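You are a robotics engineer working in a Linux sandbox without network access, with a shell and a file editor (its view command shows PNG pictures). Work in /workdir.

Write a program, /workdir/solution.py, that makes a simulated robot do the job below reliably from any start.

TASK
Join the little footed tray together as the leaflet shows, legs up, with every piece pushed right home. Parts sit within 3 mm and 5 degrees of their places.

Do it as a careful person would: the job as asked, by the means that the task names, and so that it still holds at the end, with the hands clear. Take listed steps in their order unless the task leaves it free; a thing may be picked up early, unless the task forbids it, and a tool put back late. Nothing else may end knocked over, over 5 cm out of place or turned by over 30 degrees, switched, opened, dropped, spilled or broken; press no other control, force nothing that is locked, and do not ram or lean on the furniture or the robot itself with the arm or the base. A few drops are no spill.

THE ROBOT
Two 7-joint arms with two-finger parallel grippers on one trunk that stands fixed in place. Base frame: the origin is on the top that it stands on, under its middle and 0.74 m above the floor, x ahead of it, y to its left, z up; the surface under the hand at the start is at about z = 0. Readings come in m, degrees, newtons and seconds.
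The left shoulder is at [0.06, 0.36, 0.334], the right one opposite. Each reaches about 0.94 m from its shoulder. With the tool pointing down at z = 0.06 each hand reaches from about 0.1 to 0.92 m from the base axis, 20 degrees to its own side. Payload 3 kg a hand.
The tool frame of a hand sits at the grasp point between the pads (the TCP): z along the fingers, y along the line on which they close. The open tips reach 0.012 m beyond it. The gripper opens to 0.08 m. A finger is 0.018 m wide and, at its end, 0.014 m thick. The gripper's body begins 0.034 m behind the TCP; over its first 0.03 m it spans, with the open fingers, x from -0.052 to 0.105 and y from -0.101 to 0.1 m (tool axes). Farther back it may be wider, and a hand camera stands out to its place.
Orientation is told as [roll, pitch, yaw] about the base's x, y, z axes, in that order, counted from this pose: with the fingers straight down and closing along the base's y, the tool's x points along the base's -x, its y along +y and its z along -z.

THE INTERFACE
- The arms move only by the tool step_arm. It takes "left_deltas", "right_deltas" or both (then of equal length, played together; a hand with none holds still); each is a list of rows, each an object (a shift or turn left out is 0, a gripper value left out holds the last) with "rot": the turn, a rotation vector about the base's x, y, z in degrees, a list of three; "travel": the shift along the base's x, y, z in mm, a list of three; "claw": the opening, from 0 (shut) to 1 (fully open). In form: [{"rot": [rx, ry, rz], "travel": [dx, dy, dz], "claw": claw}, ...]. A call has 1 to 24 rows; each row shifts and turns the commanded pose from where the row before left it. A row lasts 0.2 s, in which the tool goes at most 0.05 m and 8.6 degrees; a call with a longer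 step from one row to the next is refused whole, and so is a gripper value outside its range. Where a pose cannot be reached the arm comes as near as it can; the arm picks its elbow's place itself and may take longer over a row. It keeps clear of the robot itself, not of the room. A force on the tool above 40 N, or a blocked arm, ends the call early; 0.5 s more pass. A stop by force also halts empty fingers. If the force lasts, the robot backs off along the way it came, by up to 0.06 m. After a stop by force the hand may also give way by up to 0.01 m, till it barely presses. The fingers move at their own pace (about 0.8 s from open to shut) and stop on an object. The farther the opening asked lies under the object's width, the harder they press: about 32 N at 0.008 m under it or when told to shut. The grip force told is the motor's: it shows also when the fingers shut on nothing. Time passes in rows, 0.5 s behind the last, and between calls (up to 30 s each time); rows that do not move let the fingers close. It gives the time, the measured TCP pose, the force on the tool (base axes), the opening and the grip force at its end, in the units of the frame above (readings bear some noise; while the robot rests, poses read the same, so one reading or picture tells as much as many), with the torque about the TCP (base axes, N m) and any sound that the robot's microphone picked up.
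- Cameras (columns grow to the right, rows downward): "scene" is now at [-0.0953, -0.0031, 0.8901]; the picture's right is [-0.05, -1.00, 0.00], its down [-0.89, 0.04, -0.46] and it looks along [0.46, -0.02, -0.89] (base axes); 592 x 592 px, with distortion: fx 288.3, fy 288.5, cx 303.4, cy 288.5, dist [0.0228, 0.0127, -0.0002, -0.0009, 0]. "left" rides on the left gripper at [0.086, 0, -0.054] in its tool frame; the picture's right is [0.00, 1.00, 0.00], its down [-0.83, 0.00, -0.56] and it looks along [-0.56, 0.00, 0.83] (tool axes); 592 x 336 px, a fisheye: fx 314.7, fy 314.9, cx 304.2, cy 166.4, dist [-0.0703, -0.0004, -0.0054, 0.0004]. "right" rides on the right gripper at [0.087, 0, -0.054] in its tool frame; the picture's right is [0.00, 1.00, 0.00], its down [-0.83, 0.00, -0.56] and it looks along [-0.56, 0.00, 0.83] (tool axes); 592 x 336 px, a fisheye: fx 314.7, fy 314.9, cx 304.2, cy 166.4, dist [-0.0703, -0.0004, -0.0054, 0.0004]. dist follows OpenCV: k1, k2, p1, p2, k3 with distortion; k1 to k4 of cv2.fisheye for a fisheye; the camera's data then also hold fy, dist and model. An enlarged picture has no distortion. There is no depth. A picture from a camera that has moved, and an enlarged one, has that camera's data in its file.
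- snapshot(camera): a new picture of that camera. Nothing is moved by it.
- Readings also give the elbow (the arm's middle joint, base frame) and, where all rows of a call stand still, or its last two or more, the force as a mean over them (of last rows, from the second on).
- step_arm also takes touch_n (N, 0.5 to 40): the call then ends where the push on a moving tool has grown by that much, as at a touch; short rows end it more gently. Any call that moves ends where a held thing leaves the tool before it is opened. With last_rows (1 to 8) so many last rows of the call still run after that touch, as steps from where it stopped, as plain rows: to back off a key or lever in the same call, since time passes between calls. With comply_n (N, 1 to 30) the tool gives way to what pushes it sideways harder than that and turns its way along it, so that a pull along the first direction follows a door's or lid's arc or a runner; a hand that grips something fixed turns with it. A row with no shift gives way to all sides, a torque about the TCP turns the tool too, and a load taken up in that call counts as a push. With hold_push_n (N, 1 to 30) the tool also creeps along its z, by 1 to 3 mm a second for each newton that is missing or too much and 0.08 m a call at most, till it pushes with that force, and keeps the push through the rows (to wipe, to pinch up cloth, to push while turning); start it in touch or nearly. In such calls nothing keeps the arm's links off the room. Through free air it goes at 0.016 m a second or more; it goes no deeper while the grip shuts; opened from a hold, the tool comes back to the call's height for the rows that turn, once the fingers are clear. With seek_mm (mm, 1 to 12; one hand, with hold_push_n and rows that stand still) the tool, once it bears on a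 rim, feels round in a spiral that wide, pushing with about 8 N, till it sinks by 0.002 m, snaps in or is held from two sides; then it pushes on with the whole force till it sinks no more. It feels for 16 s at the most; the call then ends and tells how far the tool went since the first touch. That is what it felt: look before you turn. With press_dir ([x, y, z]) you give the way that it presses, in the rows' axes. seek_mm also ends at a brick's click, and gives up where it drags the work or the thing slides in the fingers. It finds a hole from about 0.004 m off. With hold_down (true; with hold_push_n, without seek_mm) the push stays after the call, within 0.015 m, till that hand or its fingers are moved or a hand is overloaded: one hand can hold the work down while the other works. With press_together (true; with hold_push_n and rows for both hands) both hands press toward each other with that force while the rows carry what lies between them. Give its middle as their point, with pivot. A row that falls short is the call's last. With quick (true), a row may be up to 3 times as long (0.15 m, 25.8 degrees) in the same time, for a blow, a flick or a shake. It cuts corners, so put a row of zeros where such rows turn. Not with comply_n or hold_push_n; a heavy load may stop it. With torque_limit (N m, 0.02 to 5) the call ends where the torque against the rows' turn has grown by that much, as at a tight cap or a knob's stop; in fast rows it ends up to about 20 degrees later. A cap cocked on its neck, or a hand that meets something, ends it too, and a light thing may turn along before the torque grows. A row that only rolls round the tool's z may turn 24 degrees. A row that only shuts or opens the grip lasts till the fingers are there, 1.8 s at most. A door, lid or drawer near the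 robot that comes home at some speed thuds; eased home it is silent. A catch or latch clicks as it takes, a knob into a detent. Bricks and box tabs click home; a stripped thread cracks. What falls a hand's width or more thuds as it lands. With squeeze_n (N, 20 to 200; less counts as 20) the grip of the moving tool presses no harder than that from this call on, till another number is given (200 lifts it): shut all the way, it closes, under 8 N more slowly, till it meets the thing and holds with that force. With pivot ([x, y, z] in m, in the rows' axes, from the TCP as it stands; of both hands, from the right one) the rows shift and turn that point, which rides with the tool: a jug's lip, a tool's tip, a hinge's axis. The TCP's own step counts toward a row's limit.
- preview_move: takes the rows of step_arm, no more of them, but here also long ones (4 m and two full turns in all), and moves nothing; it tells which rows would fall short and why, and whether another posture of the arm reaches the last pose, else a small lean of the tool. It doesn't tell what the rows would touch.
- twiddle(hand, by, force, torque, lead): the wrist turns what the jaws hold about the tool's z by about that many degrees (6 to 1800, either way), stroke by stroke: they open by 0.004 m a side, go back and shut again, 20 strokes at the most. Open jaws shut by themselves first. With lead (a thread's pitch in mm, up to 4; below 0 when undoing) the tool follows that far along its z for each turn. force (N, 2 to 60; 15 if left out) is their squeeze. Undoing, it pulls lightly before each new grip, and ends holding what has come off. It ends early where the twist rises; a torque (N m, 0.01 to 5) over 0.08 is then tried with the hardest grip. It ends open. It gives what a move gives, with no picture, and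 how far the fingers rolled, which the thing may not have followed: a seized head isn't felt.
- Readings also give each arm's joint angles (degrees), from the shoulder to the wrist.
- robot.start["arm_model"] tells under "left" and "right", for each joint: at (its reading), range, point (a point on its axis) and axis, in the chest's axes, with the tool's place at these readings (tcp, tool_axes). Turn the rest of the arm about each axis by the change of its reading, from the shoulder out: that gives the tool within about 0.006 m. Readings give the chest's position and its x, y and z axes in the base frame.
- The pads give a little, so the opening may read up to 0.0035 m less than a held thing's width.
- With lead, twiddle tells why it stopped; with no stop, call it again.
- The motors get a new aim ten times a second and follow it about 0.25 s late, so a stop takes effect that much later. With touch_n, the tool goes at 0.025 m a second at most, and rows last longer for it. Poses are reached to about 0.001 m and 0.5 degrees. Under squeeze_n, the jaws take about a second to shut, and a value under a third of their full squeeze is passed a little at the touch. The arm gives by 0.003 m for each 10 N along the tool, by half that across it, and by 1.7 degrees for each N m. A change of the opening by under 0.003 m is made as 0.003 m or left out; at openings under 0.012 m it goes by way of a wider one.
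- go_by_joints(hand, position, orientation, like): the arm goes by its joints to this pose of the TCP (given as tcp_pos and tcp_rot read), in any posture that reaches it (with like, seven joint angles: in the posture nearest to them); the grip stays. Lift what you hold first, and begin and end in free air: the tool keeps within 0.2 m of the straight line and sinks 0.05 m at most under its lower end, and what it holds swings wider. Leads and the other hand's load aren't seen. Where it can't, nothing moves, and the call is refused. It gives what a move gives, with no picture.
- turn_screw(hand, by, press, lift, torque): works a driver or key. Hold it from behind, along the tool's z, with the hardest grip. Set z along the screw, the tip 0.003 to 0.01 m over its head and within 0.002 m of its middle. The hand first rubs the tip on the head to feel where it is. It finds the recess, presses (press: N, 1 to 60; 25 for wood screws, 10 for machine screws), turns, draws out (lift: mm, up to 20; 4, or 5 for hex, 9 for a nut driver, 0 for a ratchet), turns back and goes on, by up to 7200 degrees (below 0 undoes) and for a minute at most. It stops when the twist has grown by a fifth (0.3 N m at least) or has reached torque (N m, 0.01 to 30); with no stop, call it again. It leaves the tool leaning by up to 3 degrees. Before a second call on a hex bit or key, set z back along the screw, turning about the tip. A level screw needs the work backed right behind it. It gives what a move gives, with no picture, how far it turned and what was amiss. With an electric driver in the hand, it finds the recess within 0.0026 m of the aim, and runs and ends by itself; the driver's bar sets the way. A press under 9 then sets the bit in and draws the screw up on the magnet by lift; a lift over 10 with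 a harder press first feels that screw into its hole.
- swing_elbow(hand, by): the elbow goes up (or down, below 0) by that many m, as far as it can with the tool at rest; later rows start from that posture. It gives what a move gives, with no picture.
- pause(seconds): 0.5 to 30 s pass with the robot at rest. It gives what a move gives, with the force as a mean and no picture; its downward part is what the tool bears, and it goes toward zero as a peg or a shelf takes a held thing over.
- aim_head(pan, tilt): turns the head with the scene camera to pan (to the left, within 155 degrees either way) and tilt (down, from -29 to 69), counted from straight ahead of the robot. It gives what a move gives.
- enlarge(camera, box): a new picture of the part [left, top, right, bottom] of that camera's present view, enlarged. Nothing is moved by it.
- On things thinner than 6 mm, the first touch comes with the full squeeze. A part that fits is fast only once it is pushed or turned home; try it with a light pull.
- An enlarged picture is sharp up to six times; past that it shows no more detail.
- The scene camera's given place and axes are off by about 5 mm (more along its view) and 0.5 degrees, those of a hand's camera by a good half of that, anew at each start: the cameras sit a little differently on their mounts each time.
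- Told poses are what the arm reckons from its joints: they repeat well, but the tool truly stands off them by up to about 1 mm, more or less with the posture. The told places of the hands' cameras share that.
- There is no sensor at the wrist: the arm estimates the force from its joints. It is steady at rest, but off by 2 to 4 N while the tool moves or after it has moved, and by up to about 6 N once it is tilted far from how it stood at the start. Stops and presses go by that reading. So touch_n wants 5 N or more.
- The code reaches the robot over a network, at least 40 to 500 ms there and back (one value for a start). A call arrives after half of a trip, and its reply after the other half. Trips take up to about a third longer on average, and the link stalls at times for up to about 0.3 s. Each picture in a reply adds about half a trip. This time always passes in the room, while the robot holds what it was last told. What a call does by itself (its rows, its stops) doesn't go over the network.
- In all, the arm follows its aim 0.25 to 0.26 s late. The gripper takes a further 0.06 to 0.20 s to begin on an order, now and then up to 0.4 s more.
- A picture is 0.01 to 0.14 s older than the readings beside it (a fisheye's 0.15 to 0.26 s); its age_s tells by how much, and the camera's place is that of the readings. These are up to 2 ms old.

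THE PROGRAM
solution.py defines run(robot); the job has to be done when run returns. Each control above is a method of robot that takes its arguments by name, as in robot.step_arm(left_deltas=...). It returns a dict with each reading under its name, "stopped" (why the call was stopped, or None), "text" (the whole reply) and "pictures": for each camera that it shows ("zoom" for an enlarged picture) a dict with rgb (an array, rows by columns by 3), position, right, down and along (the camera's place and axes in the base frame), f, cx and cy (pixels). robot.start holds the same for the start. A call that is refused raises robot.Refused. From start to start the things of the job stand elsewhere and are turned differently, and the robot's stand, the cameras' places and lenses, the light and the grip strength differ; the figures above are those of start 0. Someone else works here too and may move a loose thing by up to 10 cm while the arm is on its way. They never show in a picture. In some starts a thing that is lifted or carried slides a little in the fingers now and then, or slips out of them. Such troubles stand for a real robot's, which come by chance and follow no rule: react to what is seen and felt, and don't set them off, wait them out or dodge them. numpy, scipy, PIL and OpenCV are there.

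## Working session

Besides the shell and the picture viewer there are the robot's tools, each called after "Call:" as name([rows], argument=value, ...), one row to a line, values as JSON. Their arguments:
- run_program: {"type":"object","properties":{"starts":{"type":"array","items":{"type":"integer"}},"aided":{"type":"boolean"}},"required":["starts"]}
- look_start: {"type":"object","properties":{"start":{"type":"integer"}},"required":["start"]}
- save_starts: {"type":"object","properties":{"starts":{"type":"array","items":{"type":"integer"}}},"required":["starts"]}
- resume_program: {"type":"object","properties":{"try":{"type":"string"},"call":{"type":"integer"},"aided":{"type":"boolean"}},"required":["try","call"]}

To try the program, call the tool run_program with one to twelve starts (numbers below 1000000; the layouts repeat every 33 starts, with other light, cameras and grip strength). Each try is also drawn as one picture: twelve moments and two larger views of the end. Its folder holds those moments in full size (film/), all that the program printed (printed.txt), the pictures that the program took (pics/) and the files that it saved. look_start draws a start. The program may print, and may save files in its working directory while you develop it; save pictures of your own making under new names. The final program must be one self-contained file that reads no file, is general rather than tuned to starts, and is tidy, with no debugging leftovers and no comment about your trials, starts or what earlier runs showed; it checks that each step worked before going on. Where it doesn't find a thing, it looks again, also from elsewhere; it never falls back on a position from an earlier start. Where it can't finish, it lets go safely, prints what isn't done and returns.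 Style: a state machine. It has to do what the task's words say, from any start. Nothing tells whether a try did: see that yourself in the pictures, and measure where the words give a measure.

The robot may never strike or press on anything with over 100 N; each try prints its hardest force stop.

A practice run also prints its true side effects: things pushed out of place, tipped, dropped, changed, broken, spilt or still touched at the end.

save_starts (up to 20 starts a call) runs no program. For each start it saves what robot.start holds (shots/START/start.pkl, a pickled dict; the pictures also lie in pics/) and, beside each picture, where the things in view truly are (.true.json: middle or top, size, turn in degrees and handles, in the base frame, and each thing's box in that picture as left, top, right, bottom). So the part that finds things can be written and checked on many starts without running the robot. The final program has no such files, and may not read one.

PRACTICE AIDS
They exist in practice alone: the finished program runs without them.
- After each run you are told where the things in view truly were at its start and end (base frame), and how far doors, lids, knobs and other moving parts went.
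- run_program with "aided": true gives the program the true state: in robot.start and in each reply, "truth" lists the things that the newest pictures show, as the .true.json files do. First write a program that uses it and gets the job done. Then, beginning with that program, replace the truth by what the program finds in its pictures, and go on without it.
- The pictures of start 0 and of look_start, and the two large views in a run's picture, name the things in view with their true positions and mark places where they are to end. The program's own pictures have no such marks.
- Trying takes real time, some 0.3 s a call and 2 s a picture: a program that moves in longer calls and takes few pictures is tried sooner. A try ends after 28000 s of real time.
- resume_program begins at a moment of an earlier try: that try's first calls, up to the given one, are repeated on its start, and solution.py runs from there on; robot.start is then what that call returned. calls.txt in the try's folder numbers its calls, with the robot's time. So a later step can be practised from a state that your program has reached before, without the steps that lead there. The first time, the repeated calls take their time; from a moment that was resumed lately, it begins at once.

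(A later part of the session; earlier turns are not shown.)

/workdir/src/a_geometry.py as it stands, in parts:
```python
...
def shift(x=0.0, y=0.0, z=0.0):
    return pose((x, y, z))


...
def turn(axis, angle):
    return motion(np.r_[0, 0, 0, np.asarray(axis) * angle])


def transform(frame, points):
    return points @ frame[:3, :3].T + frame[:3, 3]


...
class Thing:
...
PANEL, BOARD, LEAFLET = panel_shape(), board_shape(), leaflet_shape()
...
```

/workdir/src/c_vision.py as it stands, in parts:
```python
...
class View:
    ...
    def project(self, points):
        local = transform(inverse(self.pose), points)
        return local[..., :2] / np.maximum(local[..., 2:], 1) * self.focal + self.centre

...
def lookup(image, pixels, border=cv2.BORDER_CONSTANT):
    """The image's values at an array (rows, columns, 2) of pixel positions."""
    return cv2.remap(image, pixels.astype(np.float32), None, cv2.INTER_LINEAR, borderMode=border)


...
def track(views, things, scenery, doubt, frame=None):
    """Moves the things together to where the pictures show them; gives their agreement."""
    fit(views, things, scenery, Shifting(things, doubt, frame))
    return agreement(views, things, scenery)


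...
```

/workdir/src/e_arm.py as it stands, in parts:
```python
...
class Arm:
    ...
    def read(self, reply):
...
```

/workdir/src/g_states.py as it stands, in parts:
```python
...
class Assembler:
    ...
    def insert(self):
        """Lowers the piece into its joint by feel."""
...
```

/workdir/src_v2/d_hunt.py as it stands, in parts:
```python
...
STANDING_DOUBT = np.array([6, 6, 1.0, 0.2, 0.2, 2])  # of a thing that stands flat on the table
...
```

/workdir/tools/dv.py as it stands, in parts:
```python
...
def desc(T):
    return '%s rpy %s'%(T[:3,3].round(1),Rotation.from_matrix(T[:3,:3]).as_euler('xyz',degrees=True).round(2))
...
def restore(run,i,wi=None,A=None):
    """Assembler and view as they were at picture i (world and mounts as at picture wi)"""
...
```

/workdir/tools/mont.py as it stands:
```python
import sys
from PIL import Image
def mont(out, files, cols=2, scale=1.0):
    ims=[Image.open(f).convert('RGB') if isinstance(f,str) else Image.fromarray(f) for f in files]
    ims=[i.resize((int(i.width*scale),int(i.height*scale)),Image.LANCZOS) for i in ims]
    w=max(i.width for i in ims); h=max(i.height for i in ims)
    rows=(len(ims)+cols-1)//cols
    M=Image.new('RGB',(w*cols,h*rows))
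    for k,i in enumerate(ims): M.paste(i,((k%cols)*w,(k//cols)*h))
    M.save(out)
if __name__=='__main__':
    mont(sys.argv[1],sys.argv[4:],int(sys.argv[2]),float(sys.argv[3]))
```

View /workdir/view/a.png

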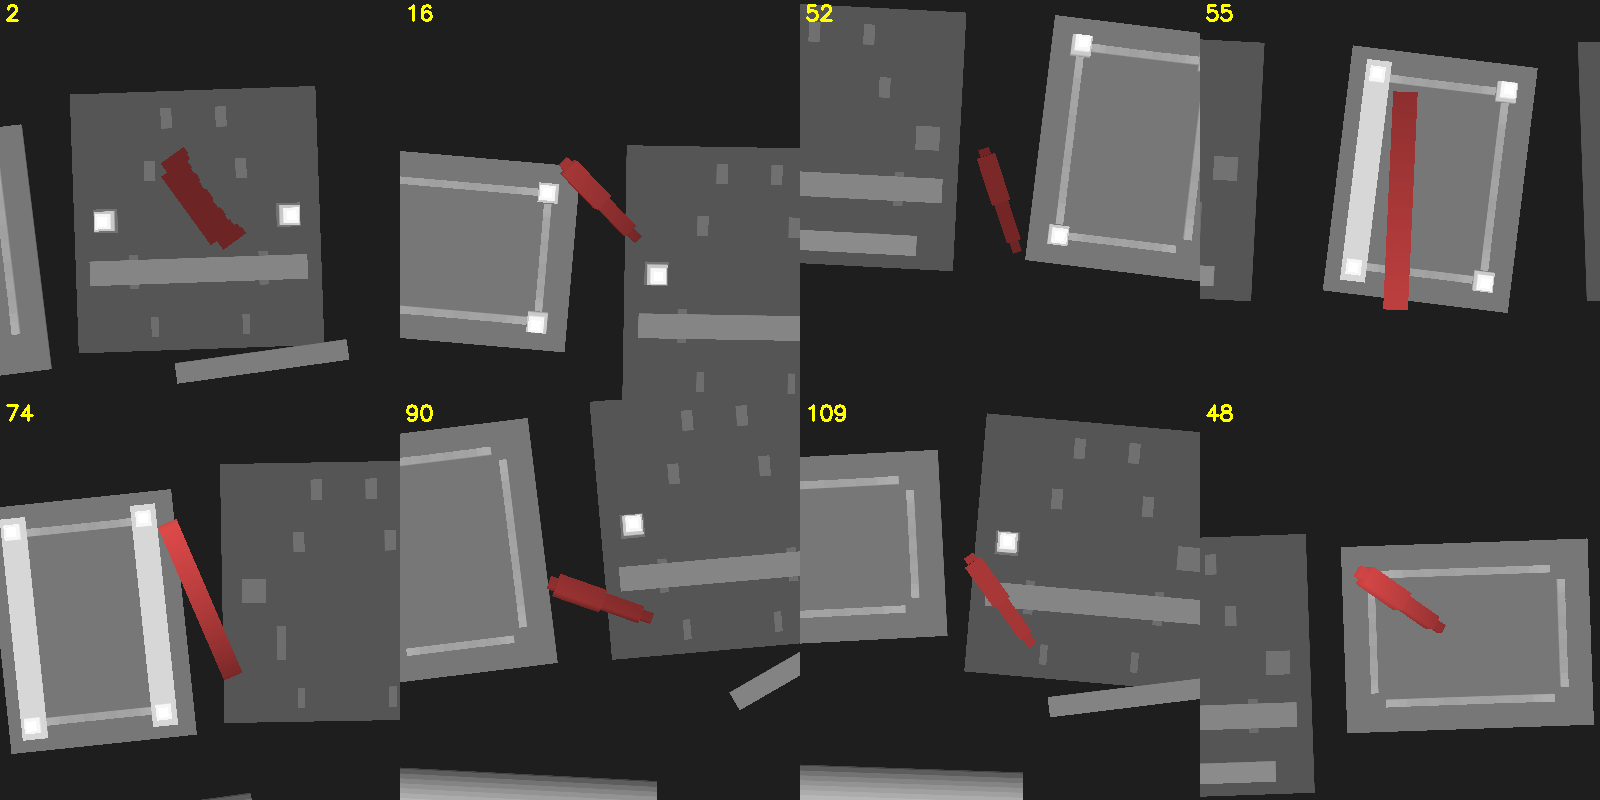

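```bash
cd /workdir; cat src/c_vision.py; sed -n '/^LEAFLET/,/^$/p' src/a_geometry.py; python - <<'E'
import sys; sys.path.insert(0,'/workdir/tools')
import pickle,cv2,numpy as np
ims=[]
for s in (14,24):
    L=pickle.load(open('/workdir/runs/020_start%d/log.pkl'%s,'rb'))
    ims.append(cv2.resize(L['pics'][0]['picture']['rgb'],(800,800)))
cv2.imwrite('/workdir/view/a.png',np.hstack(ims)[...,::-1])
E
```

```text
# ---------------------------------------------------------------------------------------------
# Pictures, and fitting the models to them
# ---------------------------------------------------------------------------------------------

# Agreements of a fitted thing with the pictures: enough to keep believing in a pose, enough to
# take up a new one, and enough to look no further.
FAINT, SEEN, CLEAR = 0.33, 0.45, 0.58
MOUNT_DOUBT = np.array([4, 4, 5, 0.5, 0.5, 0.5])  # of a camera's told pose, in its own axes
SHOT_DOUBT = np.array([0.5, 0.5, 0.5, 0.07, 0.07, 0.07])  # what differs from picture to picture


def camera_pose(picture):
    axes = np.transpose([picture[name] for name in ('right', 'down', 'along')])
    return pose(np.array(picture['position']) * 1000, Rotation.from_matrix(axes).as_matrix())


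def undistorted(picture):
    """The picture as a pinhole camera would take it: colours, valid pixels, focal length, centre."""
    rgb, focal = picture['rgb'], picture['f']
    centre = np.array([picture['cx'], picture['cy']])
    size, valid = np.array(rgb.shape[1::-1]), np.ones(rgb.shape[:2], np.uint8)
    if picture.get('model') not in ('fisheye', 'radial'):
        return rgb, valid, focal, centre
    fisheye = picture['model'] == 'fisheye'
    border = np.array([90, 24]) * fisheye
    lens = np.array([[focal, 0, centre[0]], [0, picture['fy'], centre[1]], [0, 0, 1]])
    centre = centre + border
    pinhole = np.array([[focal, 0, centre[0]], [0, focal, centre[1]], [0, 0, 1]])
    make_maps = cv2.fisheye.initUndistortRectifyMap if fisheye else cv2.initUndistortRectifyMap
    maps = make_maps(lens, np.array(picture['dist'], float), np.eye(3), pinhole,
                     tuple(int(n) for n in size + 2 * border), cv2.CV_32FC1)
    rgb = cv2.remap(rgb, *maps, cv2.INTER_CUBIC, borderMode=cv2.BORDER_REPLICATE)
    return rgb, cv2.remap(valid, *maps, cv2.INTER_NEAREST), focal, centre


class View:
    """A picture with its camera's pose. The mount error is shared by all views of a camera."""

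    def __init__(self, picture, mount_error, screens=()):
        rgb, valid, self.focal, self.centre = undistorted(picture)
        self.told = camera_pose(picture)
        self.mount_error, self.shot_error = mount_error, np.zeros(6)
        self.screens = list(screens)  # parts of the robot that hide things
        self.valid = cv2.erode(valid, np.ones((7, 7), np.uint8), borderValue=0).astype(np.float32)
        rgb = rgb.astype(np.float32)
        redness = np.log(cv2.GaussianBlur(rgb, (0, 0), 0.8) + 12) @ np.float32([1, -1.6, 0.6])
        counts, steps = np.histogram(redness, 22, (-0.14, 0.08))
        self.image = np.dstack([rgb, redness - np.float32(steps[counts.argmax()] + 0.005)])

    @property
    def pose(self):
        return self.told @ motion(self.mount_error + self.shot_error)

    def project(self, points):
        local = transform(inverse(self.pose), points)
        return local[..., :2] / np.maximum(local[..., 2:], 1) * self.focal + self.centre

    def rays(self, pixels):
        local = np.c_[(pixels - self.centre) / self.focal, np.ones(len(pixels))]
        return unit(local) @ self.pose[:3, :3].T


def lookup(image, pixels, border=cv2.BORDER_CONSTANT):
    """The image's values at an array (rows, columns, 2) of pixel positions."""
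    return cv2.remap(image, pixels.astype(np.float32), None, cv2.INTER_LINEAR, borderMode=border)


class Edges:
    """The edge points of some things that a view can see, and the picture's edges near each."""

    PEAKS = 8

    def __init__(self, view, things, scenery):
        self.view, self.things = view, things
        points = np.concatenate([transform(t.pose, t.shape.points) for t in things])
        tangents = np.concatenate([t.shape.tangents @ t.pose[:3, :3].T for t in things])
        owners = np.concatenate([np.full(len(t.shape.points), n) for n, t in enumerate(things)])
        slacks = np.array([t.shape.slack for t in things])[owners]
        solids = things + [t for t in scenery if t not in things] + view.screens
        eye = view.pose[:3, 3]
        ranges, rays = np.linalg.norm(points - eye, axis=1), unit(points - eye)
        across = np.cross(rays, tangents)
        seen = (lookup(view.valid, view.project(points)[None])[0] > 0.99) & (rays @ view.pose[:3, 2] > 0.3)
        seen &= (np.linalg.norm(across, axis=1) > 0.2) & (points[:, 2] > -3)
        seen[seen] = cast(eye, rays[seen], solids)[0] > (ranges - slacks)[seen]
        self.points, self.tangents, self.owners = points[seen], tangents[seen], owners[seen]
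        across = unit(across[seen])
        self.pixels = view.project(self.points)
        along = unit(view.project(self.points + 0.1 * self.tangents) - self.pixels)
        normal = along[:, ::-1] * [1, -1]
        scale = ((view.project(self.points + 0.1 * across) - self.pixels) * normal).sum(1, keepdims=True) * 10
        stride = np.hypot(1, 0.25 * scale)  # a pixel, or more where rounded corners show up close
        self.along, self.normal = along * stride, normal * stride
        self.gradient = across * scale / stride  # strides along the normal for each mm of shift
        self.tones = [cast(eye, view.rays(self.pixels + side * self.normal), solids)[1] for side in (-2, 2)]
        self.offsets = self.strengths = None

    def jacobian(self, frame):
        """Strides that each point moves along its normal for a twist about the given frame."""
        moments = np.radians(np.cross(self.points - frame[:3, 3], self.gradient))
        return np.c_[self.gradient @ frame[:3, :3], moments @ frame[:3, :3]]

    def scan(self, reach):
        """Finds the strongest edges along each normal; those with the wrong colours count less."""
        steps = np.arange(-int(reach) - 4, int(reach) + 4.1, 0.5)
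        line = self.pixels[:, None] + self.normal[:, None] * steps[:, None]
        profile = np.mean([lookup(self.view.image, line + side * self.along[:, None], cv2.BORDER_REPLICATE)
                           for side in (-2, -1, 0, 1, 2)], 0)
        rgb, redness = profile[..., :3], profile[..., 3]
        slope = np.linalg.norm(rgb[:, 7:-4] - rgb[:, 4:-7], axis=2)
        slope = (slope[:, 1:] + slope[:, :-1]) / 2
        left, middle, right = slope[:, :-2], slope[:, 1:-1], slope[:, 2:]
        offsets = steps[7:-7] + 0.25 * (left - right) / np.minimum(left - 2 * middle + right, -1e-6)
        contrast = middle / (rgb[:, 7:-7].mean(2) + 40)
        strengths = contrast ** 2 / (contrast ** 2 + 0.13 ** 2) * (middle > left) * (middle >= right)
        before, after = redness[:, 2:-12], redness[:, 12:-2]
        first, second = (tone[:, None] for tone in self.tones)
        fitting = np.select(
            [np.abs(first - second) == 1, np.maximum(first, second) == RED, first + second == PLAIN],
            [ramp((before - after) * (first - second), -0.03, 0.08), ramp(np.maximum(before, after), 0.03, 0.14),
             1 - ramp(np.maximum(before, after), 0.08, 0.2)], 1.0)
        strengths = strengths * (0.12 + 0.88 * fitting)
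        best = np.argsort(-strengths, axis=1)[:, :self.PEAKS]
        self.offsets, self.strengths = (np.take_along_axis(a, best, 1) for a in (offsets, strengths))

    def likelihoods(self, moved, blur):
        return self.strengths * np.exp(-0.5 * np.minimum(((self.offsets - moved[:, None]) / blur) ** 2, 60))


class Shifting:
    """Unknown: a rigid motion of some things, with its doubt along and about the frame's axes."""

    def __init__(self, things, doubt, frame=None):
        self.things, self.doubt, self.value = things, np.array(doubt, float), np.zeros(6)
        self.frame = shift(*things[0].middle) if frame is None else frame

    def jacobian(self, edges):
        moved = np.array([thing in self.things for thing in edges.things])[edges.owners]
        return edges.jacobian(self.frame) * moved[:, None] if moved.any() else None

    def advance(self, step):
        change = self.frame @ motion(step) @ inverse(self.frame)
        for thing in self.things:
            thing.pose = change @ thing.pose
        self.frame, self.value = change @ self.frame, self.value + step


class CameraError:
    """Unknown: the error of a camera's mount or of a single shot (value is that very array)."""

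    def __init__(self, value, doubt):
        self.value, self.doubt = value, np.array(doubt, float)

    def jacobian(self, edges):
        view = edges.view
        return -edges.jacobian(view.pose) if self.value is view.mount_error or self.value is view.shot_error else None

    def advance(self, step):
        self.value += step


def climb(score, starts, steps, rounds, rng):
    """Random hill climbing from many starts at once; gives the results, best first."""
    for number in range(rounds):
        noise = rng.normal(size=(len(starts), 12, 6)) * steps * 0.82 ** number
        noise *= rng.random(noise.shape) < 0.6
        noise[:, 0] = 0
        trials = starts[:, None] + noise
        scores = score(trials.reshape(-1, 6)).reshape(len(starts), -1)
        starts = trials[np.arange(len(starts)), scores.argmax(1)]
    return starts[np.argsort(-scores.max(1))]


def visible_edges(views, things, scenery):
    return [edges for edges in (Edges(view, things, scenery) for view in views) if len(edges.points)]


def search(views, things, scenery, unknown, share):
    """Finds the best value of one unknown within a share of its doubt."""
    rng, spread, terms = np.random.default_rng(0), unknown.doubt * share, []
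    for edges in visible_edges(views, things, scenery):
        jacobian = unknown.jacobian(edges)
        if jacobian is None:
            continue
        reach = int(np.clip(2.5 * np.percentile(np.linalg.norm(jacobian * spread, axis=1), 85), 4, 70))
        edges.scan(reach)
        chosen = rng.permutation(len(jacobian))[:350]
        table = np.transpose([edges.likelihoods(np.full(len(jacobian), step), max(1, reach / 16)).max(1)
                              for step in range(-reach, reach + 1)])
        terms.append((jacobian[chosen], np.pad(table[chosen], ((0, 0), (1, 1))), reach))
    if not terms:
        return

    def score(steps):
        total = sum(table[np.arange(len(table)), np.clip(steps @ jacobian.T + reach + 1.5, 0, 2 * reach + 2)
                          .astype(int)].mean(1) for jacobian, table, reach in terms)
        return total / len(terms) - 0.004 * (((steps + unknown.value) / unknown.doubt) ** 2).sum(1)

    starts = np.r_[np.zeros((1, 6)), rng.normal(size=(2500, 6)) * spread * rng.uniform(0.2, 1.3, (2500, 1))]
    starts = starts[np.argsort(-score(starts))[:24]]
    unknown.advance(climb(score, starts, spread * 0.4, 14, rng)[0])


def refine(views, things, scenery, unknowns, blurs=(1.5, 0.8)):
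    """Adjusts all the unknowns together, each edge point drawn to the picture's edges near it."""
    stiffness = np.concatenate([unknown.doubt for unknown in unknowns]) ** -2.0
    for blur in blurs:
        terms = []
        for edges in visible_edges(views, things, scenery):
            edges.scan(3 * blur + 1)
            parts = [(n, unknown.jacobian(edges)) for n, unknown in enumerate(unknowns)]
            parts = [(np.arange(6) + 6 * n, jacobian) for n, jacobian in parts if jacobian is not None]
            if parts:
                terms.append((edges, np.concatenate([p[0] for p in parts]), np.hstack([p[1] for p in parts])))
        values, step = np.concatenate([unknown.value for unknown in unknowns]), np.zeros(len(stiffness))
        for width in np.linspace(blur, 0.6 * blur, 6):
            matrix, vector = np.diag(stiffness), -stiffness * values
            for edges, columns, jacobian in terms:
                shares = edges.likelihoods(jacobian @ step[columns], width)
                shares /= shares.sum(1, keepdims=True) + 0.25
                matrix[np.ix_(columns, columns)] += jacobian.T * shares.sum(1) @ jacobian
                vector[columns] += jacobian.T @ (shares * edges.offsets).sum(1)
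            step = np.linalg.solve(matrix, vector)
        for unknown, part in zip(unknowns, step.reshape(-1, 6)):
            unknown.advance(part)


def agreement(views, things, scenery):
    """How well the pictures show the things at their poses, 0 to 1; edges of each direction count alike."""
    matches, directions = [], []
    for edges in visible_edges(views, things, scenery):
        edges.scan(3)
        matches.append(edges.likelihoods(np.zeros(len(edges.points)), 1.1).max(1))
        directions.append(np.abs(edges.tangents @ things[0].pose[:3, :3]).argmax(1))
    if not matches:
        return 0.0
    matches, directions = np.concatenate(matches), np.concatenate(directions)
    counts, sums = np.bincount(directions, minlength=3), np.bincount(directions, matches, 3)
    weights = np.minimum(counts, 15 * len(views))
    return float(weights @ (sums / np.maximum(counts, 1)) / max(weights.sum(), 15))


def exposure(views, thing, scenery):
    """How much of the thing the views should show: edge points seen, for each that it has."""
    sharp = sum(ramp(np.linalg.norm(edges.gradient, axis=1), 0.3, 0.8).sum()
                for edges in visible_edges(views, [thing], scenery))
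    return sharp / len(thing.shape.points)


def fit(views, things, scenery, unknown):
    """Searches and refines one unknown."""
    for share in (1.0, 0.3):
        search(views, things, scenery, unknown, share)
    refine(views, things, scenery, [unknown])


def track(views, things, scenery, doubt, frame=None):
    """Moves the things together to where the pictures show them; gives their agreement."""
    fit(views, things, scenery, Shifting(things, doubt, frame))
    return agreement(views, things, scenery)


def follow(views, things, scenery, doubts, frame=None):
    """Tracks things that have most likely stayed put: a wider doubt has to fit clearly better."""
    before, results = things[0].pose, []
    for rank, doubt in enumerate(doubts):
        quality = track(views, things, scenery, doubt, frame)
        if rank == 0 or quality > SEEN:
            results.append((quality - 0.06 * rank, quality, things[0].pose))
        move_together(things, before)
    _, quality, where = max(results, key=lambda result: result[0])
    if quality > FAINT:
        move_together(things, where)
    return quality


def adjust(views, things, scenery, mounts):
    """Fits the cameras' mounts and the poses of some standing things to all the views together."""
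    for thing in things:
        thing.pose = levelled(thing.pose)
    for view in views:
        fit([view], things, scenery, CameraError(view.shot_error, (9, 9, 6, 0.6, 0.6, 0.8)))
    unknowns = [CameraError(mount, MOUNT_DOUBT) for mount in mounts]
    unknowns += [CameraError(view.shot_error, SHOT_DOUBT) for view in views]
    unknowns += [Shifting([thing], (30, 30, 0.05, 0.02, 0.02, 5)) for thing in things]
    refine(views, things, scenery, unknowns, (3.0, 2.0, 1.2, 0.8))
```

View /workdir/view/a.png

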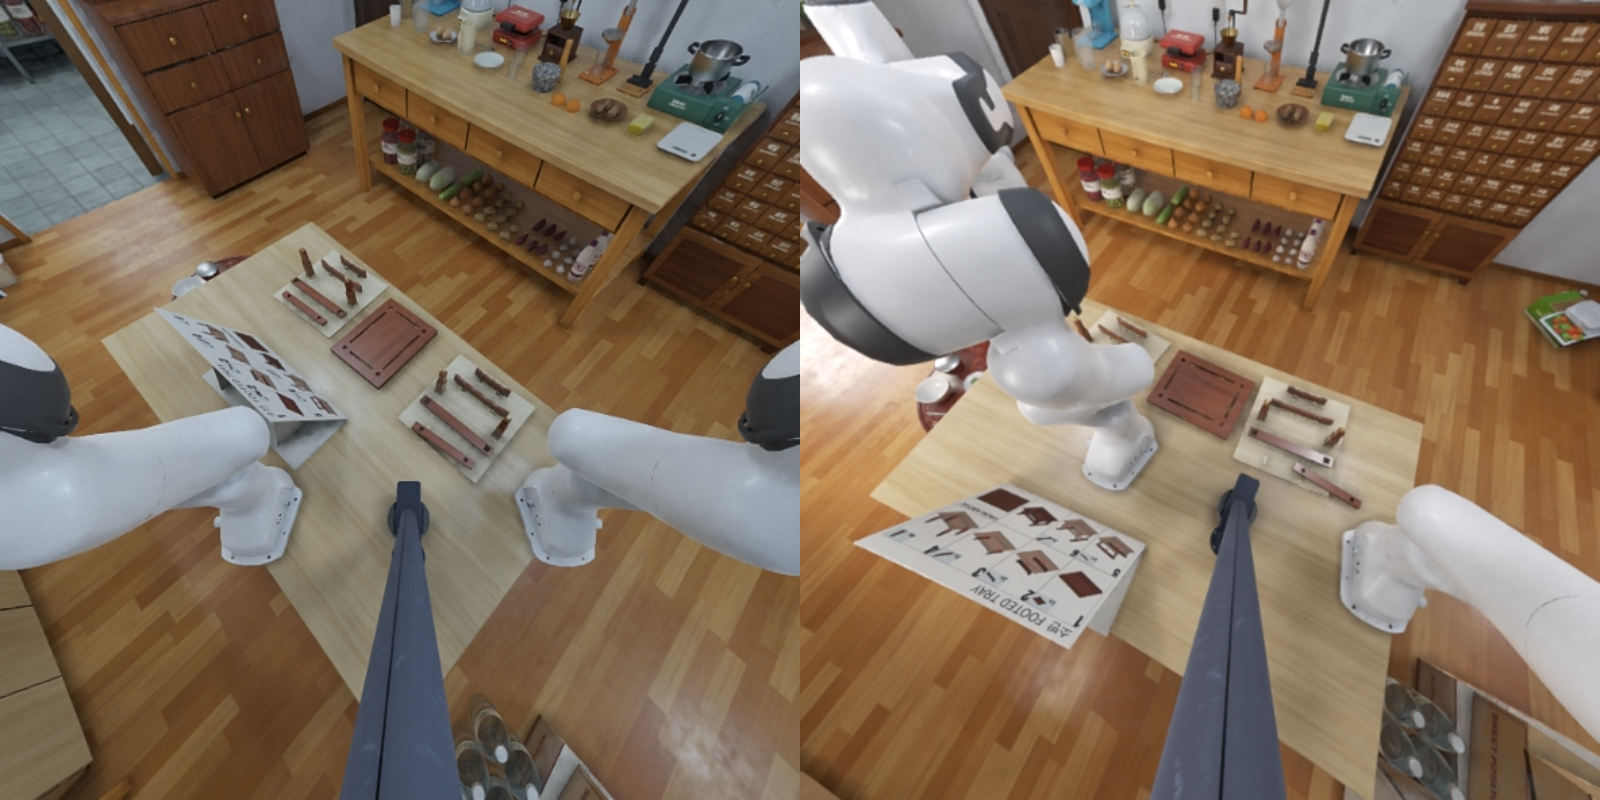

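```bash
cd /workdir; cat src/a_geometry.py
```

```text
"""Joins the little footed tray, legs up, in the order of its leaflet.

Lengths are in millimetres, angles in degrees and poses are 4x4 matrices in the base frame.
Every thing has a block model whose edges are fitted to the pictures; the same models keep the
hands clear. A state machine (class Assembler) takes the pieces one by one from look to check.
"""
import itertools
from collections import Counter, namedtuple
from contextlib import suppress
from functools import lru_cache

import cv2
import numpy as np
from numpy.linalg import inv as inverse
from scipy.optimize import linear_sum_assignment
from scipy.spatial.transform import Rotation

# ---------------------------------------------------------------------------------------------
# Geometry
# ---------------------------------------------------------------------------------------------

X, Y, Z = np.eye(3)


def unit(vectors):
    return vectors / np.maximum(np.linalg.norm(vectors, axis=-1, keepdims=True), 1e-9)


def pose(position=(0, 0, 0), axes=np.eye(3)):
    result = np.eye(4)
    result[:3, :3], result[:3, 3] = axes, position
    return result


def shift(x=0.0, y=0.0, z=0.0):
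    return pose((x, y, z))


def motion(twist):
    """The pose for a shift (first three numbers) and a rotation vector (last three)."""
    return pose(twist[:3], Rotation.from_rotvec(twist[3:], degrees=True).as_matrix())


def turn(axis, angle):
    return motion(np.r_[0, 0, 0, np.asarray(axis) * angle])


def transform(frame, points):
    return points @ frame[:3, :3].T + frame[:3, 3]


def difference(start, end):
    """Shift and rotation vector, in base axes, that lead from one pose to the other."""
    rotation = Rotation.from_matrix(end[:3, :3] @ start[:3, :3].T)
    return np.r_[end[:3, 3] - start[:3, 3], rotation.as_rotvec(degrees=True)]


def displaced(frame, twist):
    """The pose after a shift and a rotation about its own origin, both in base axes."""
    return pose(frame[:3, 3] + twist[:3], motion(twist)[:3, :3] @ frame[:3, :3])


def apart(first, second):
    """Distance and angle between two poses."""
    return np.linalg.norm(difference(first, second).reshape(2, 3), axis=1)


def angle_between(first, second):
    return np.degrees(np.arccos(np.clip(unit(first) @ unit(second), -1, 1)))


def swing(start, end):
    """The shortest rotation that takes one direction to the other."""
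    return turn(unit(np.cross(start, end)), angle_between(start, end))


def heading(vector):
    return np.degrees(np.arctan2(vector[1], vector[0]))


def wrapped(angle, middle=0.0):
    return (angle - middle + 180) % 360 - 180 + middle


def levelled(frame):
    """The pose that stands flat on the table below the given one."""
    return shift(*frame[:2, 3]) @ turn(Z, heading(frame[:3, 0]))


def ramp(value, low, high):
    return np.clip((value - low) / (high - low), 0, 1)


# ---------------------------------------------------------------------------------------------
# Block models
# ---------------------------------------------------------------------------------------------

PLAIN, VAGUE, RED = 0.0, 0.5, 1.0  # how red a surface looks; the pieces are lacquered red


def block(length, width, bottom, top, x=0.0, y=0.0, tone=RED):
    return [x - length / 2, y - width / 2, bottom, x + length / 2, y + width / 2, top, tone]


def loop(corners):
    return list(zip(corners, corners[1:] + corners[:1]))


def rim(box, z):
    x0, y0, _, x1, y1 = box[:5]
    return loop([(x0, y0, z), (x1, y0, z), (x1, y1, z), (x0, y1, z)])


def wireframe(box):
    bottom, top = rim(box, box[2]), rim(box, box[5])
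    return bottom + top + [(low[0], high[0]) for low, high in zip(bottom, top)]


class Shape:
    """Axis-parallel blocks, and points along the lines that show as edges in a picture."""

    def __init__(self, blocks, lines=(), slack=1.0):
        self.blocks = np.array(blocks, float)
        self.low, self.high, self.tones = self.blocks[:, :3], self.blocks[:, 3:6], self.blocks[:, 6]
        self.bounds = self.low.min(0), self.high.max(0)
        self.middle = np.mean(self.bounds, 0)
        self.corners = np.array(list(itertools.product(*np.transpose(self.bounds))))
        self.lines = np.array(lines, float).reshape(-1, 2, 3)
        self.slack = slack  # how deep a line may lie within the blocks
        points, tangents = [], []
        for start, end in self.lines:
            count = int(np.clip(np.sqrt(np.linalg.norm(end - start)) * 1.5, 2, 22))
            points += [start + (end - start) * (k + 1) / (count + 1) for k in range(count)]
            tangents += [unit(end - start)] * count
        self.points, self.tangents = np.reshape(points, (-1, 3)), np.reshape(tangents, (-1, 3))


class Thing:
    def __init__(self, name, shape, where):
        self.name, self.shape, self.pose = name, shape, where

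    @property
    def middle(self):
        return transform(self.pose, self.shape.middle)


def move_together(things, where):
    """Puts the first thing at a pose; the others keep their places on it."""
    change = where @ inverse(things[0].pose)
    for thing in things:
        thing.pose = change @ thing.pose


def merged(things):
    """One shape, in the first thing's frame, for things that stand square to each other."""
    blocks, lines = [], []
    for thing in things:
        shape, where = thing.shape, inverse(things[0].pose) @ thing.pose
        ends = transform(where, shape.low), transform(where, shape.high)
        blocks.append(np.c_[np.minimum(*ends), np.maximum(*ends), shape.tones])
        lines.append(transform(where, shape.lines))
    return Shape(np.concatenate(blocks), np.concatenate(lines), slack=2.0)


def entry_depths(origin, rays, low, high):
    """Where each ray enters each block; infinite where it misses."""
    steps = 1 / np.where(np.abs(rays) < 1e-9, 1e-9, rays)
    near, far = 0.0, np.inf
    for axis in range(3):
        first = steps[:, axis, None] * (low[:, axis] - origin[axis])
        second = steps[:, axis, None] * (high[:, axis] - origin[axis])
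        near = np.maximum(near, np.minimum(first, second))
        far = np.minimum(far, np.maximum(first, second))
    return np.where(near < far, near, np.inf)


def cast(origin, rays, things):
    """Depth and tone of what each ray meets first."""
    depth, tone = np.full(len(rays), np.inf), np.full(len(rays), PLAIN)
    for thing in things:
        shape = thing.shape
        start, local = transform(inverse(thing.pose), origin), rays @ thing.pose[:3, :3]
        outer = entry_depths(start, local, shape.bounds[0][None], shape.bounds[1][None])[:, 0]
        index = np.flatnonzero(outer < depth)
        depths = entry_depths(start, local[index], shape.low, shape.high)
        nearer = depths.min(1) < depth[index]
        depth[index[nearer]] = depths.min(1)[nearer]
        tone[index[nearer]] = shape.tones[depths.argmin(1)[nearer]]
    return depth, tone


def clearance(shape, poses, things):
    """The least room between a shape, at any of the poses, and the things (separating axes)."""
    least = 100.0
    for thing in things:
        local = inverse(thing.pose) @ np.reshape(poses, (-1, 4, 4))
        corners = shape.corners @ local[:, :3, :3].transpose(0, 2, 1) + local[:, None, :3, 3]
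        low, high = thing.shape.bounds
        local = local[np.maximum(corners.min(1) - high, low - corners.max(1)).max(1) < least]
        if not len(local):
            continue
        own = local[:, :3, :3].transpose(0, 2, 1)
        fixed = np.broadcast_to(np.eye(3), own.shape)
        crossed = unit(np.cross(own[:, :, None], fixed[:, None])).reshape(-1, 9, 3)
        axes = np.concatenate([own, fixed, crossed], 1).transpose(0, 2, 1)
        middles = (shape.low + shape.high) / 2 @ own + local[:, None, :3, 3]
        radii = (shape.high - shape.low) / 2 @ np.abs(own @ axes)
        other_middles = (thing.shape.low + thing.shape.high) / 2 @ axes
        other_radii = (thing.shape.high - thing.shape.low) / 2 @ np.abs(axes)
        gaps = np.abs((middles @ axes)[:, :, None] - other_middles[:, None])
        gaps -= radii[:, :, None] + other_radii[:, None]
        usable = np.linalg.norm(axes, axis=1)[:, None, None] > 0.5
        least = min(least, np.where(usable, gaps, -np.inf).max(3).min())
    return least


# ---------------------------------------------------------------------------------------------
# The tray, its boards and its leaflet. A shape's origin is the middle of its underside.
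# ---------------------------------------------------------------------------------------------

APRON_PROFILE = ((0, .12, .2, .31, .4, .49, .6, .75, .85, 1),
                 (33.3, 31.4, 29.2, 32.1, 33.4, 32.7, 30.6, 36.2, 38.5, 39.9))


def panel_shape():
    plate = block(269.7, 203.6, 0, 20)
    holes = [block(12.5, 12.5, 19, 20.05, x, y, VAGUE) for x in (-103, 103) for y in (-70, 70)]
    holes += [block(159.6, 8, 19, 20.05, 0, y, VAGUE) for y in (-70, 70)]
    holes += [block(8, 93.8, 19, 20.05, x, 0, VAGUE) for x in (-103, 103)]
    return Shape([plate] + holes, [line for box in [plate] + holes for line in rim(box, 20)])


def apron_shape(length):
    half = [(share * length / 2, height) for share, height in zip(*APRON_PROFILE)]
    top = [(-x, height) for x, height in half[:0:-1]] + half
    tongue = block(length - 24, 8, 0, 8, tone=PLAIN)
    blocks = [block(x1 - x0, 8, 8, (z0 + z1) / 2, (x0 + x1) / 2)
              for (x0, z0), (x1, z1) in zip(top, top[1:])]
    lines = rim(tongue, 0)
    for y in (-4, 4):
        lines += loop([(-length / 2, y, 8.8)] + [(x, y, z) for x, z in top] + [(length / 2, y, 8.8)])
        lines += [((x, y, 0), (x, y, 8)) for x in (tongue[0], tongue[3])]
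    for x in (-length / 2, length / 2):
        for z in (8.8, half[-1][1]):
            lines += [((x, -4, z), (x, 0, z)), ((x, 0, z), (x, 4, z))] * 2
    return Shape(blocks + [tongue], lines, slack=3.0)


def leg_shape():
    blocks = [block(12, 12, 0, 8, tone=PLAIN), block(21.2, 21.2, 8.6, 62.5), block(16, 16, 62.5, 106.8),
              block(10, 10, 106.8, 119.6, tone=PLAIN)]
    return Shape(blocks, [line for box in blocks for line in wireframe(box)])


def bar_shape(length, width, height, hole, spacing):
    bar = block(length, width, 0, height)
    holes = [block(hole, hole, -0.05, height + 0.05, x, 0, VAGUE) for x in (-spacing, spacing)]
    rims = [line for box in holes for z in (0, height) for line in rim(box, z)]
    return Shape([bar] + holes, wireframe(bar) + rims)


def board_shape():
    plate = block(269.7, 284.2, 0, 7.6, tone=PLAIN)
    rests = ((8, 22, 16, 50, 116), (10, 37, 16, 71, 55), (26, 26, 18, 100, -2),
             (12, 22, 17, 50, -55), (12, 22, 17, 30, -112))
    blocks = [block(length, width, 8, top, side * x, y, PLAIN)
              for length, width, top, x, y in rests for side in (-1, 1)]
    return Shape([plate] + blocks, rim(plate, 7.6))


def leaflet_shape():
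    plate = block(420, 193, 0, 4, tone=VAGUE)
    steps = np.linspace((-96.5, 2), (55, 263), 33)
    sheet = [[-210, y0 + 1, z0, 210, y1 + 3, z1, VAGUE] for (y0, z0), (y1, z1) in zip(steps, steps[1:])]
    edges = loop([(-210, -96.5, 2), (210, -96.5, 2), (210, 55, 263), (-210, 55, 263)])
    edges += [((-210, 96.5, 4), (210, 96.5, 4))] + [((x, -20, 4), (x, 96.5, 4)) for x in (-210, 210)]
    edges += [((x, 90, 4), (x, 50, 130)) for x in (-126, 126)]
    return Shape([plate] + sheet, edges, slack=400.0)


PANEL, BOARD, LEAFLET = panel_shape(), board_shape(), leaflet_shape()
TRAY_SPACE = Shape([block(262, 196, 20, 140)])
```

```bash
cd /workdir; ls shots shots/14 shots/14/pics; python - <<'E'
import json,glob
for s in range(35):
    f=glob.glob('/workdir/shots/%d/pics/*scene*.true.json'%s)[0]
    T=json.load(open(f))
    T=T if isinstance(T,list) else T.get('things',T)
    if s==0: print(T[-1])
    for t in T:
        if 'leaflet' in t['name']: print(s,{k:v for k,v in t.items() if k in('middle','turn','turn_deg','turned')})
E
```

```text
shots:
0
1
10
11
12
13
14
15
16
17
18
19
2
20
21
22
23
24
25
26
27
28
29
3
30
31
32
33
34
4
5
6
7
8
9

shots/14:
pics
start.pkl

shots/14/pics:
000_left.json
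000_left.png
000_left.true.json
000_right.json
000_right.png
000_right.true.json
000_scene.json
000_scene.png
000_scene.true.json
{'name': 'footed tray leaflet', 'centre': [0.192, 0.046, 0.133], 'size': [0.42, 0.193, 0.265], 'yaw': 95.0, 'tilt': 0, 'foot_top_z': [0.0, 0.265], 'box': [187, 302, 369, 379]}
0 {}
2 {}
3 {}
4 {}
5 {}
6 {}
7 {}
9 {}
11 {}
12 {}
13 {}
14 {}
15 {}
17 {}
19 {}
21 {}
22 {}
23 {}
26 {}
31 {}
32 {}
33 {}
34 {}
```

```bash
cd /workdir; grep -H "hunt leaflet" runs/019*/log.txt runs/020*/log.txt; cat > t14.py <<'E'
exec(open('/workdir/tools/dv.py').read())
ims=[]
for run,T in (('020_start14',shift(332,389)@turn(Z,49)),('020_start5',shift(219,68)@turn(Z,79)),('020_start6',shift(223,57)@turn(Z,84))):
    A,v=restore(run,0)
    t=Thing('leaflet',LEAFLET,T); print(run,track([v],[t],[],STANDING_DOUBT),desc(t.pose))
    u,w=np.meshgrid(np.linspace(210,-210,840),np.linspace(1,0,604))
    P=transform(t.pose,np.dstack([u,-96.5+w*151.5,2+w*261]))
    ims.append(lookup(np.clip(v.image[...,:3],0,255).astype(np.uint8),v.project(P)))
    r=lookup(v.image[...,3].copy(),v.project(P))
    ims.append(np.dstack([np.clip(128+r*500,0,255).astype(np.uint8)]*3))
mont('/workdir/view/a.png',ims,2,0.8)
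E
python t14.py
```

```text
runs/019_start1/log.txt:   hunt leaflet q 0.70 [260.9 -28.1 131.6] [-0.2 -0.1 87.1] 2.5s
runs/019_start2/log.txt:   hunt leaflet q 0.68 [242.4 129.7 131.5] [ 0.  -0.1 94.7] 2.7s
runs/019_start3/log.txt:   hunt leaflet q 0.61 [196.8 -29.1 131.3] [-0.1 -0.1 89.3] 2.5s
runs/019_start4/log.txt:   hunt leaflet q 0.58 [225.3  78.1 131.1] [ 0.  -0.1 96.8] 2.3s
runs/020_start1/log.txt:   hunt leaflet q 0.70 [260.9 -28.1 131.6] [-0.2 -0.1 87.1] 1.0s
runs/020_start10/log.txt:   hunt leaflet q 0.69 [208.5  -4.4 131. ] [  0.   -0.1 101. ] 1.0s
runs/020_start14/log.txt:   hunt leaflet q 0.51 [ 398.2 -150.4  131.7] [ 0.  -0.  44.9] 1.0s
runs/020_start15/log.txt:   hunt leaflet q 0.70 [202.2  67.4 131.6] [ -0.1  -0.1 103.4] 1.0s
runs/020_start20/log.txt:   hunt leaflet q 0.71 [223.1  33.  131.5] [-0.2 -0.  99.6] 1.0s
runs/020_start24/log.txt:   hunt leaflet q 0.53 [1001.4  207.8  131.8] [ 0.2  0.1 90.8] 1.0s
runs/020_start5/log.txt:   hunt leaflet q 0.73 [209.6  68.7 131.4] [ 0.  -0.1 79.3] 1.1s
runs/020_start6/log.txt:   hunt leaflet q 0.72 [220.9  56.6 131.5] [ 0.1 -0.2 83.7] 1.0s
020_start14 0.631544703883964 [335.3 401.7   0.3] rpy [-0.31 -0.   49.36]
020_start5 0.7319739231056197 [209.7  69.   -0.2] rpy [ 0.03 -0.11 79.28]
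020_start6 0.7217038308887503 [220.8  57.1  -0. ] rpy [ 0.07 -0.21 83.69]
```

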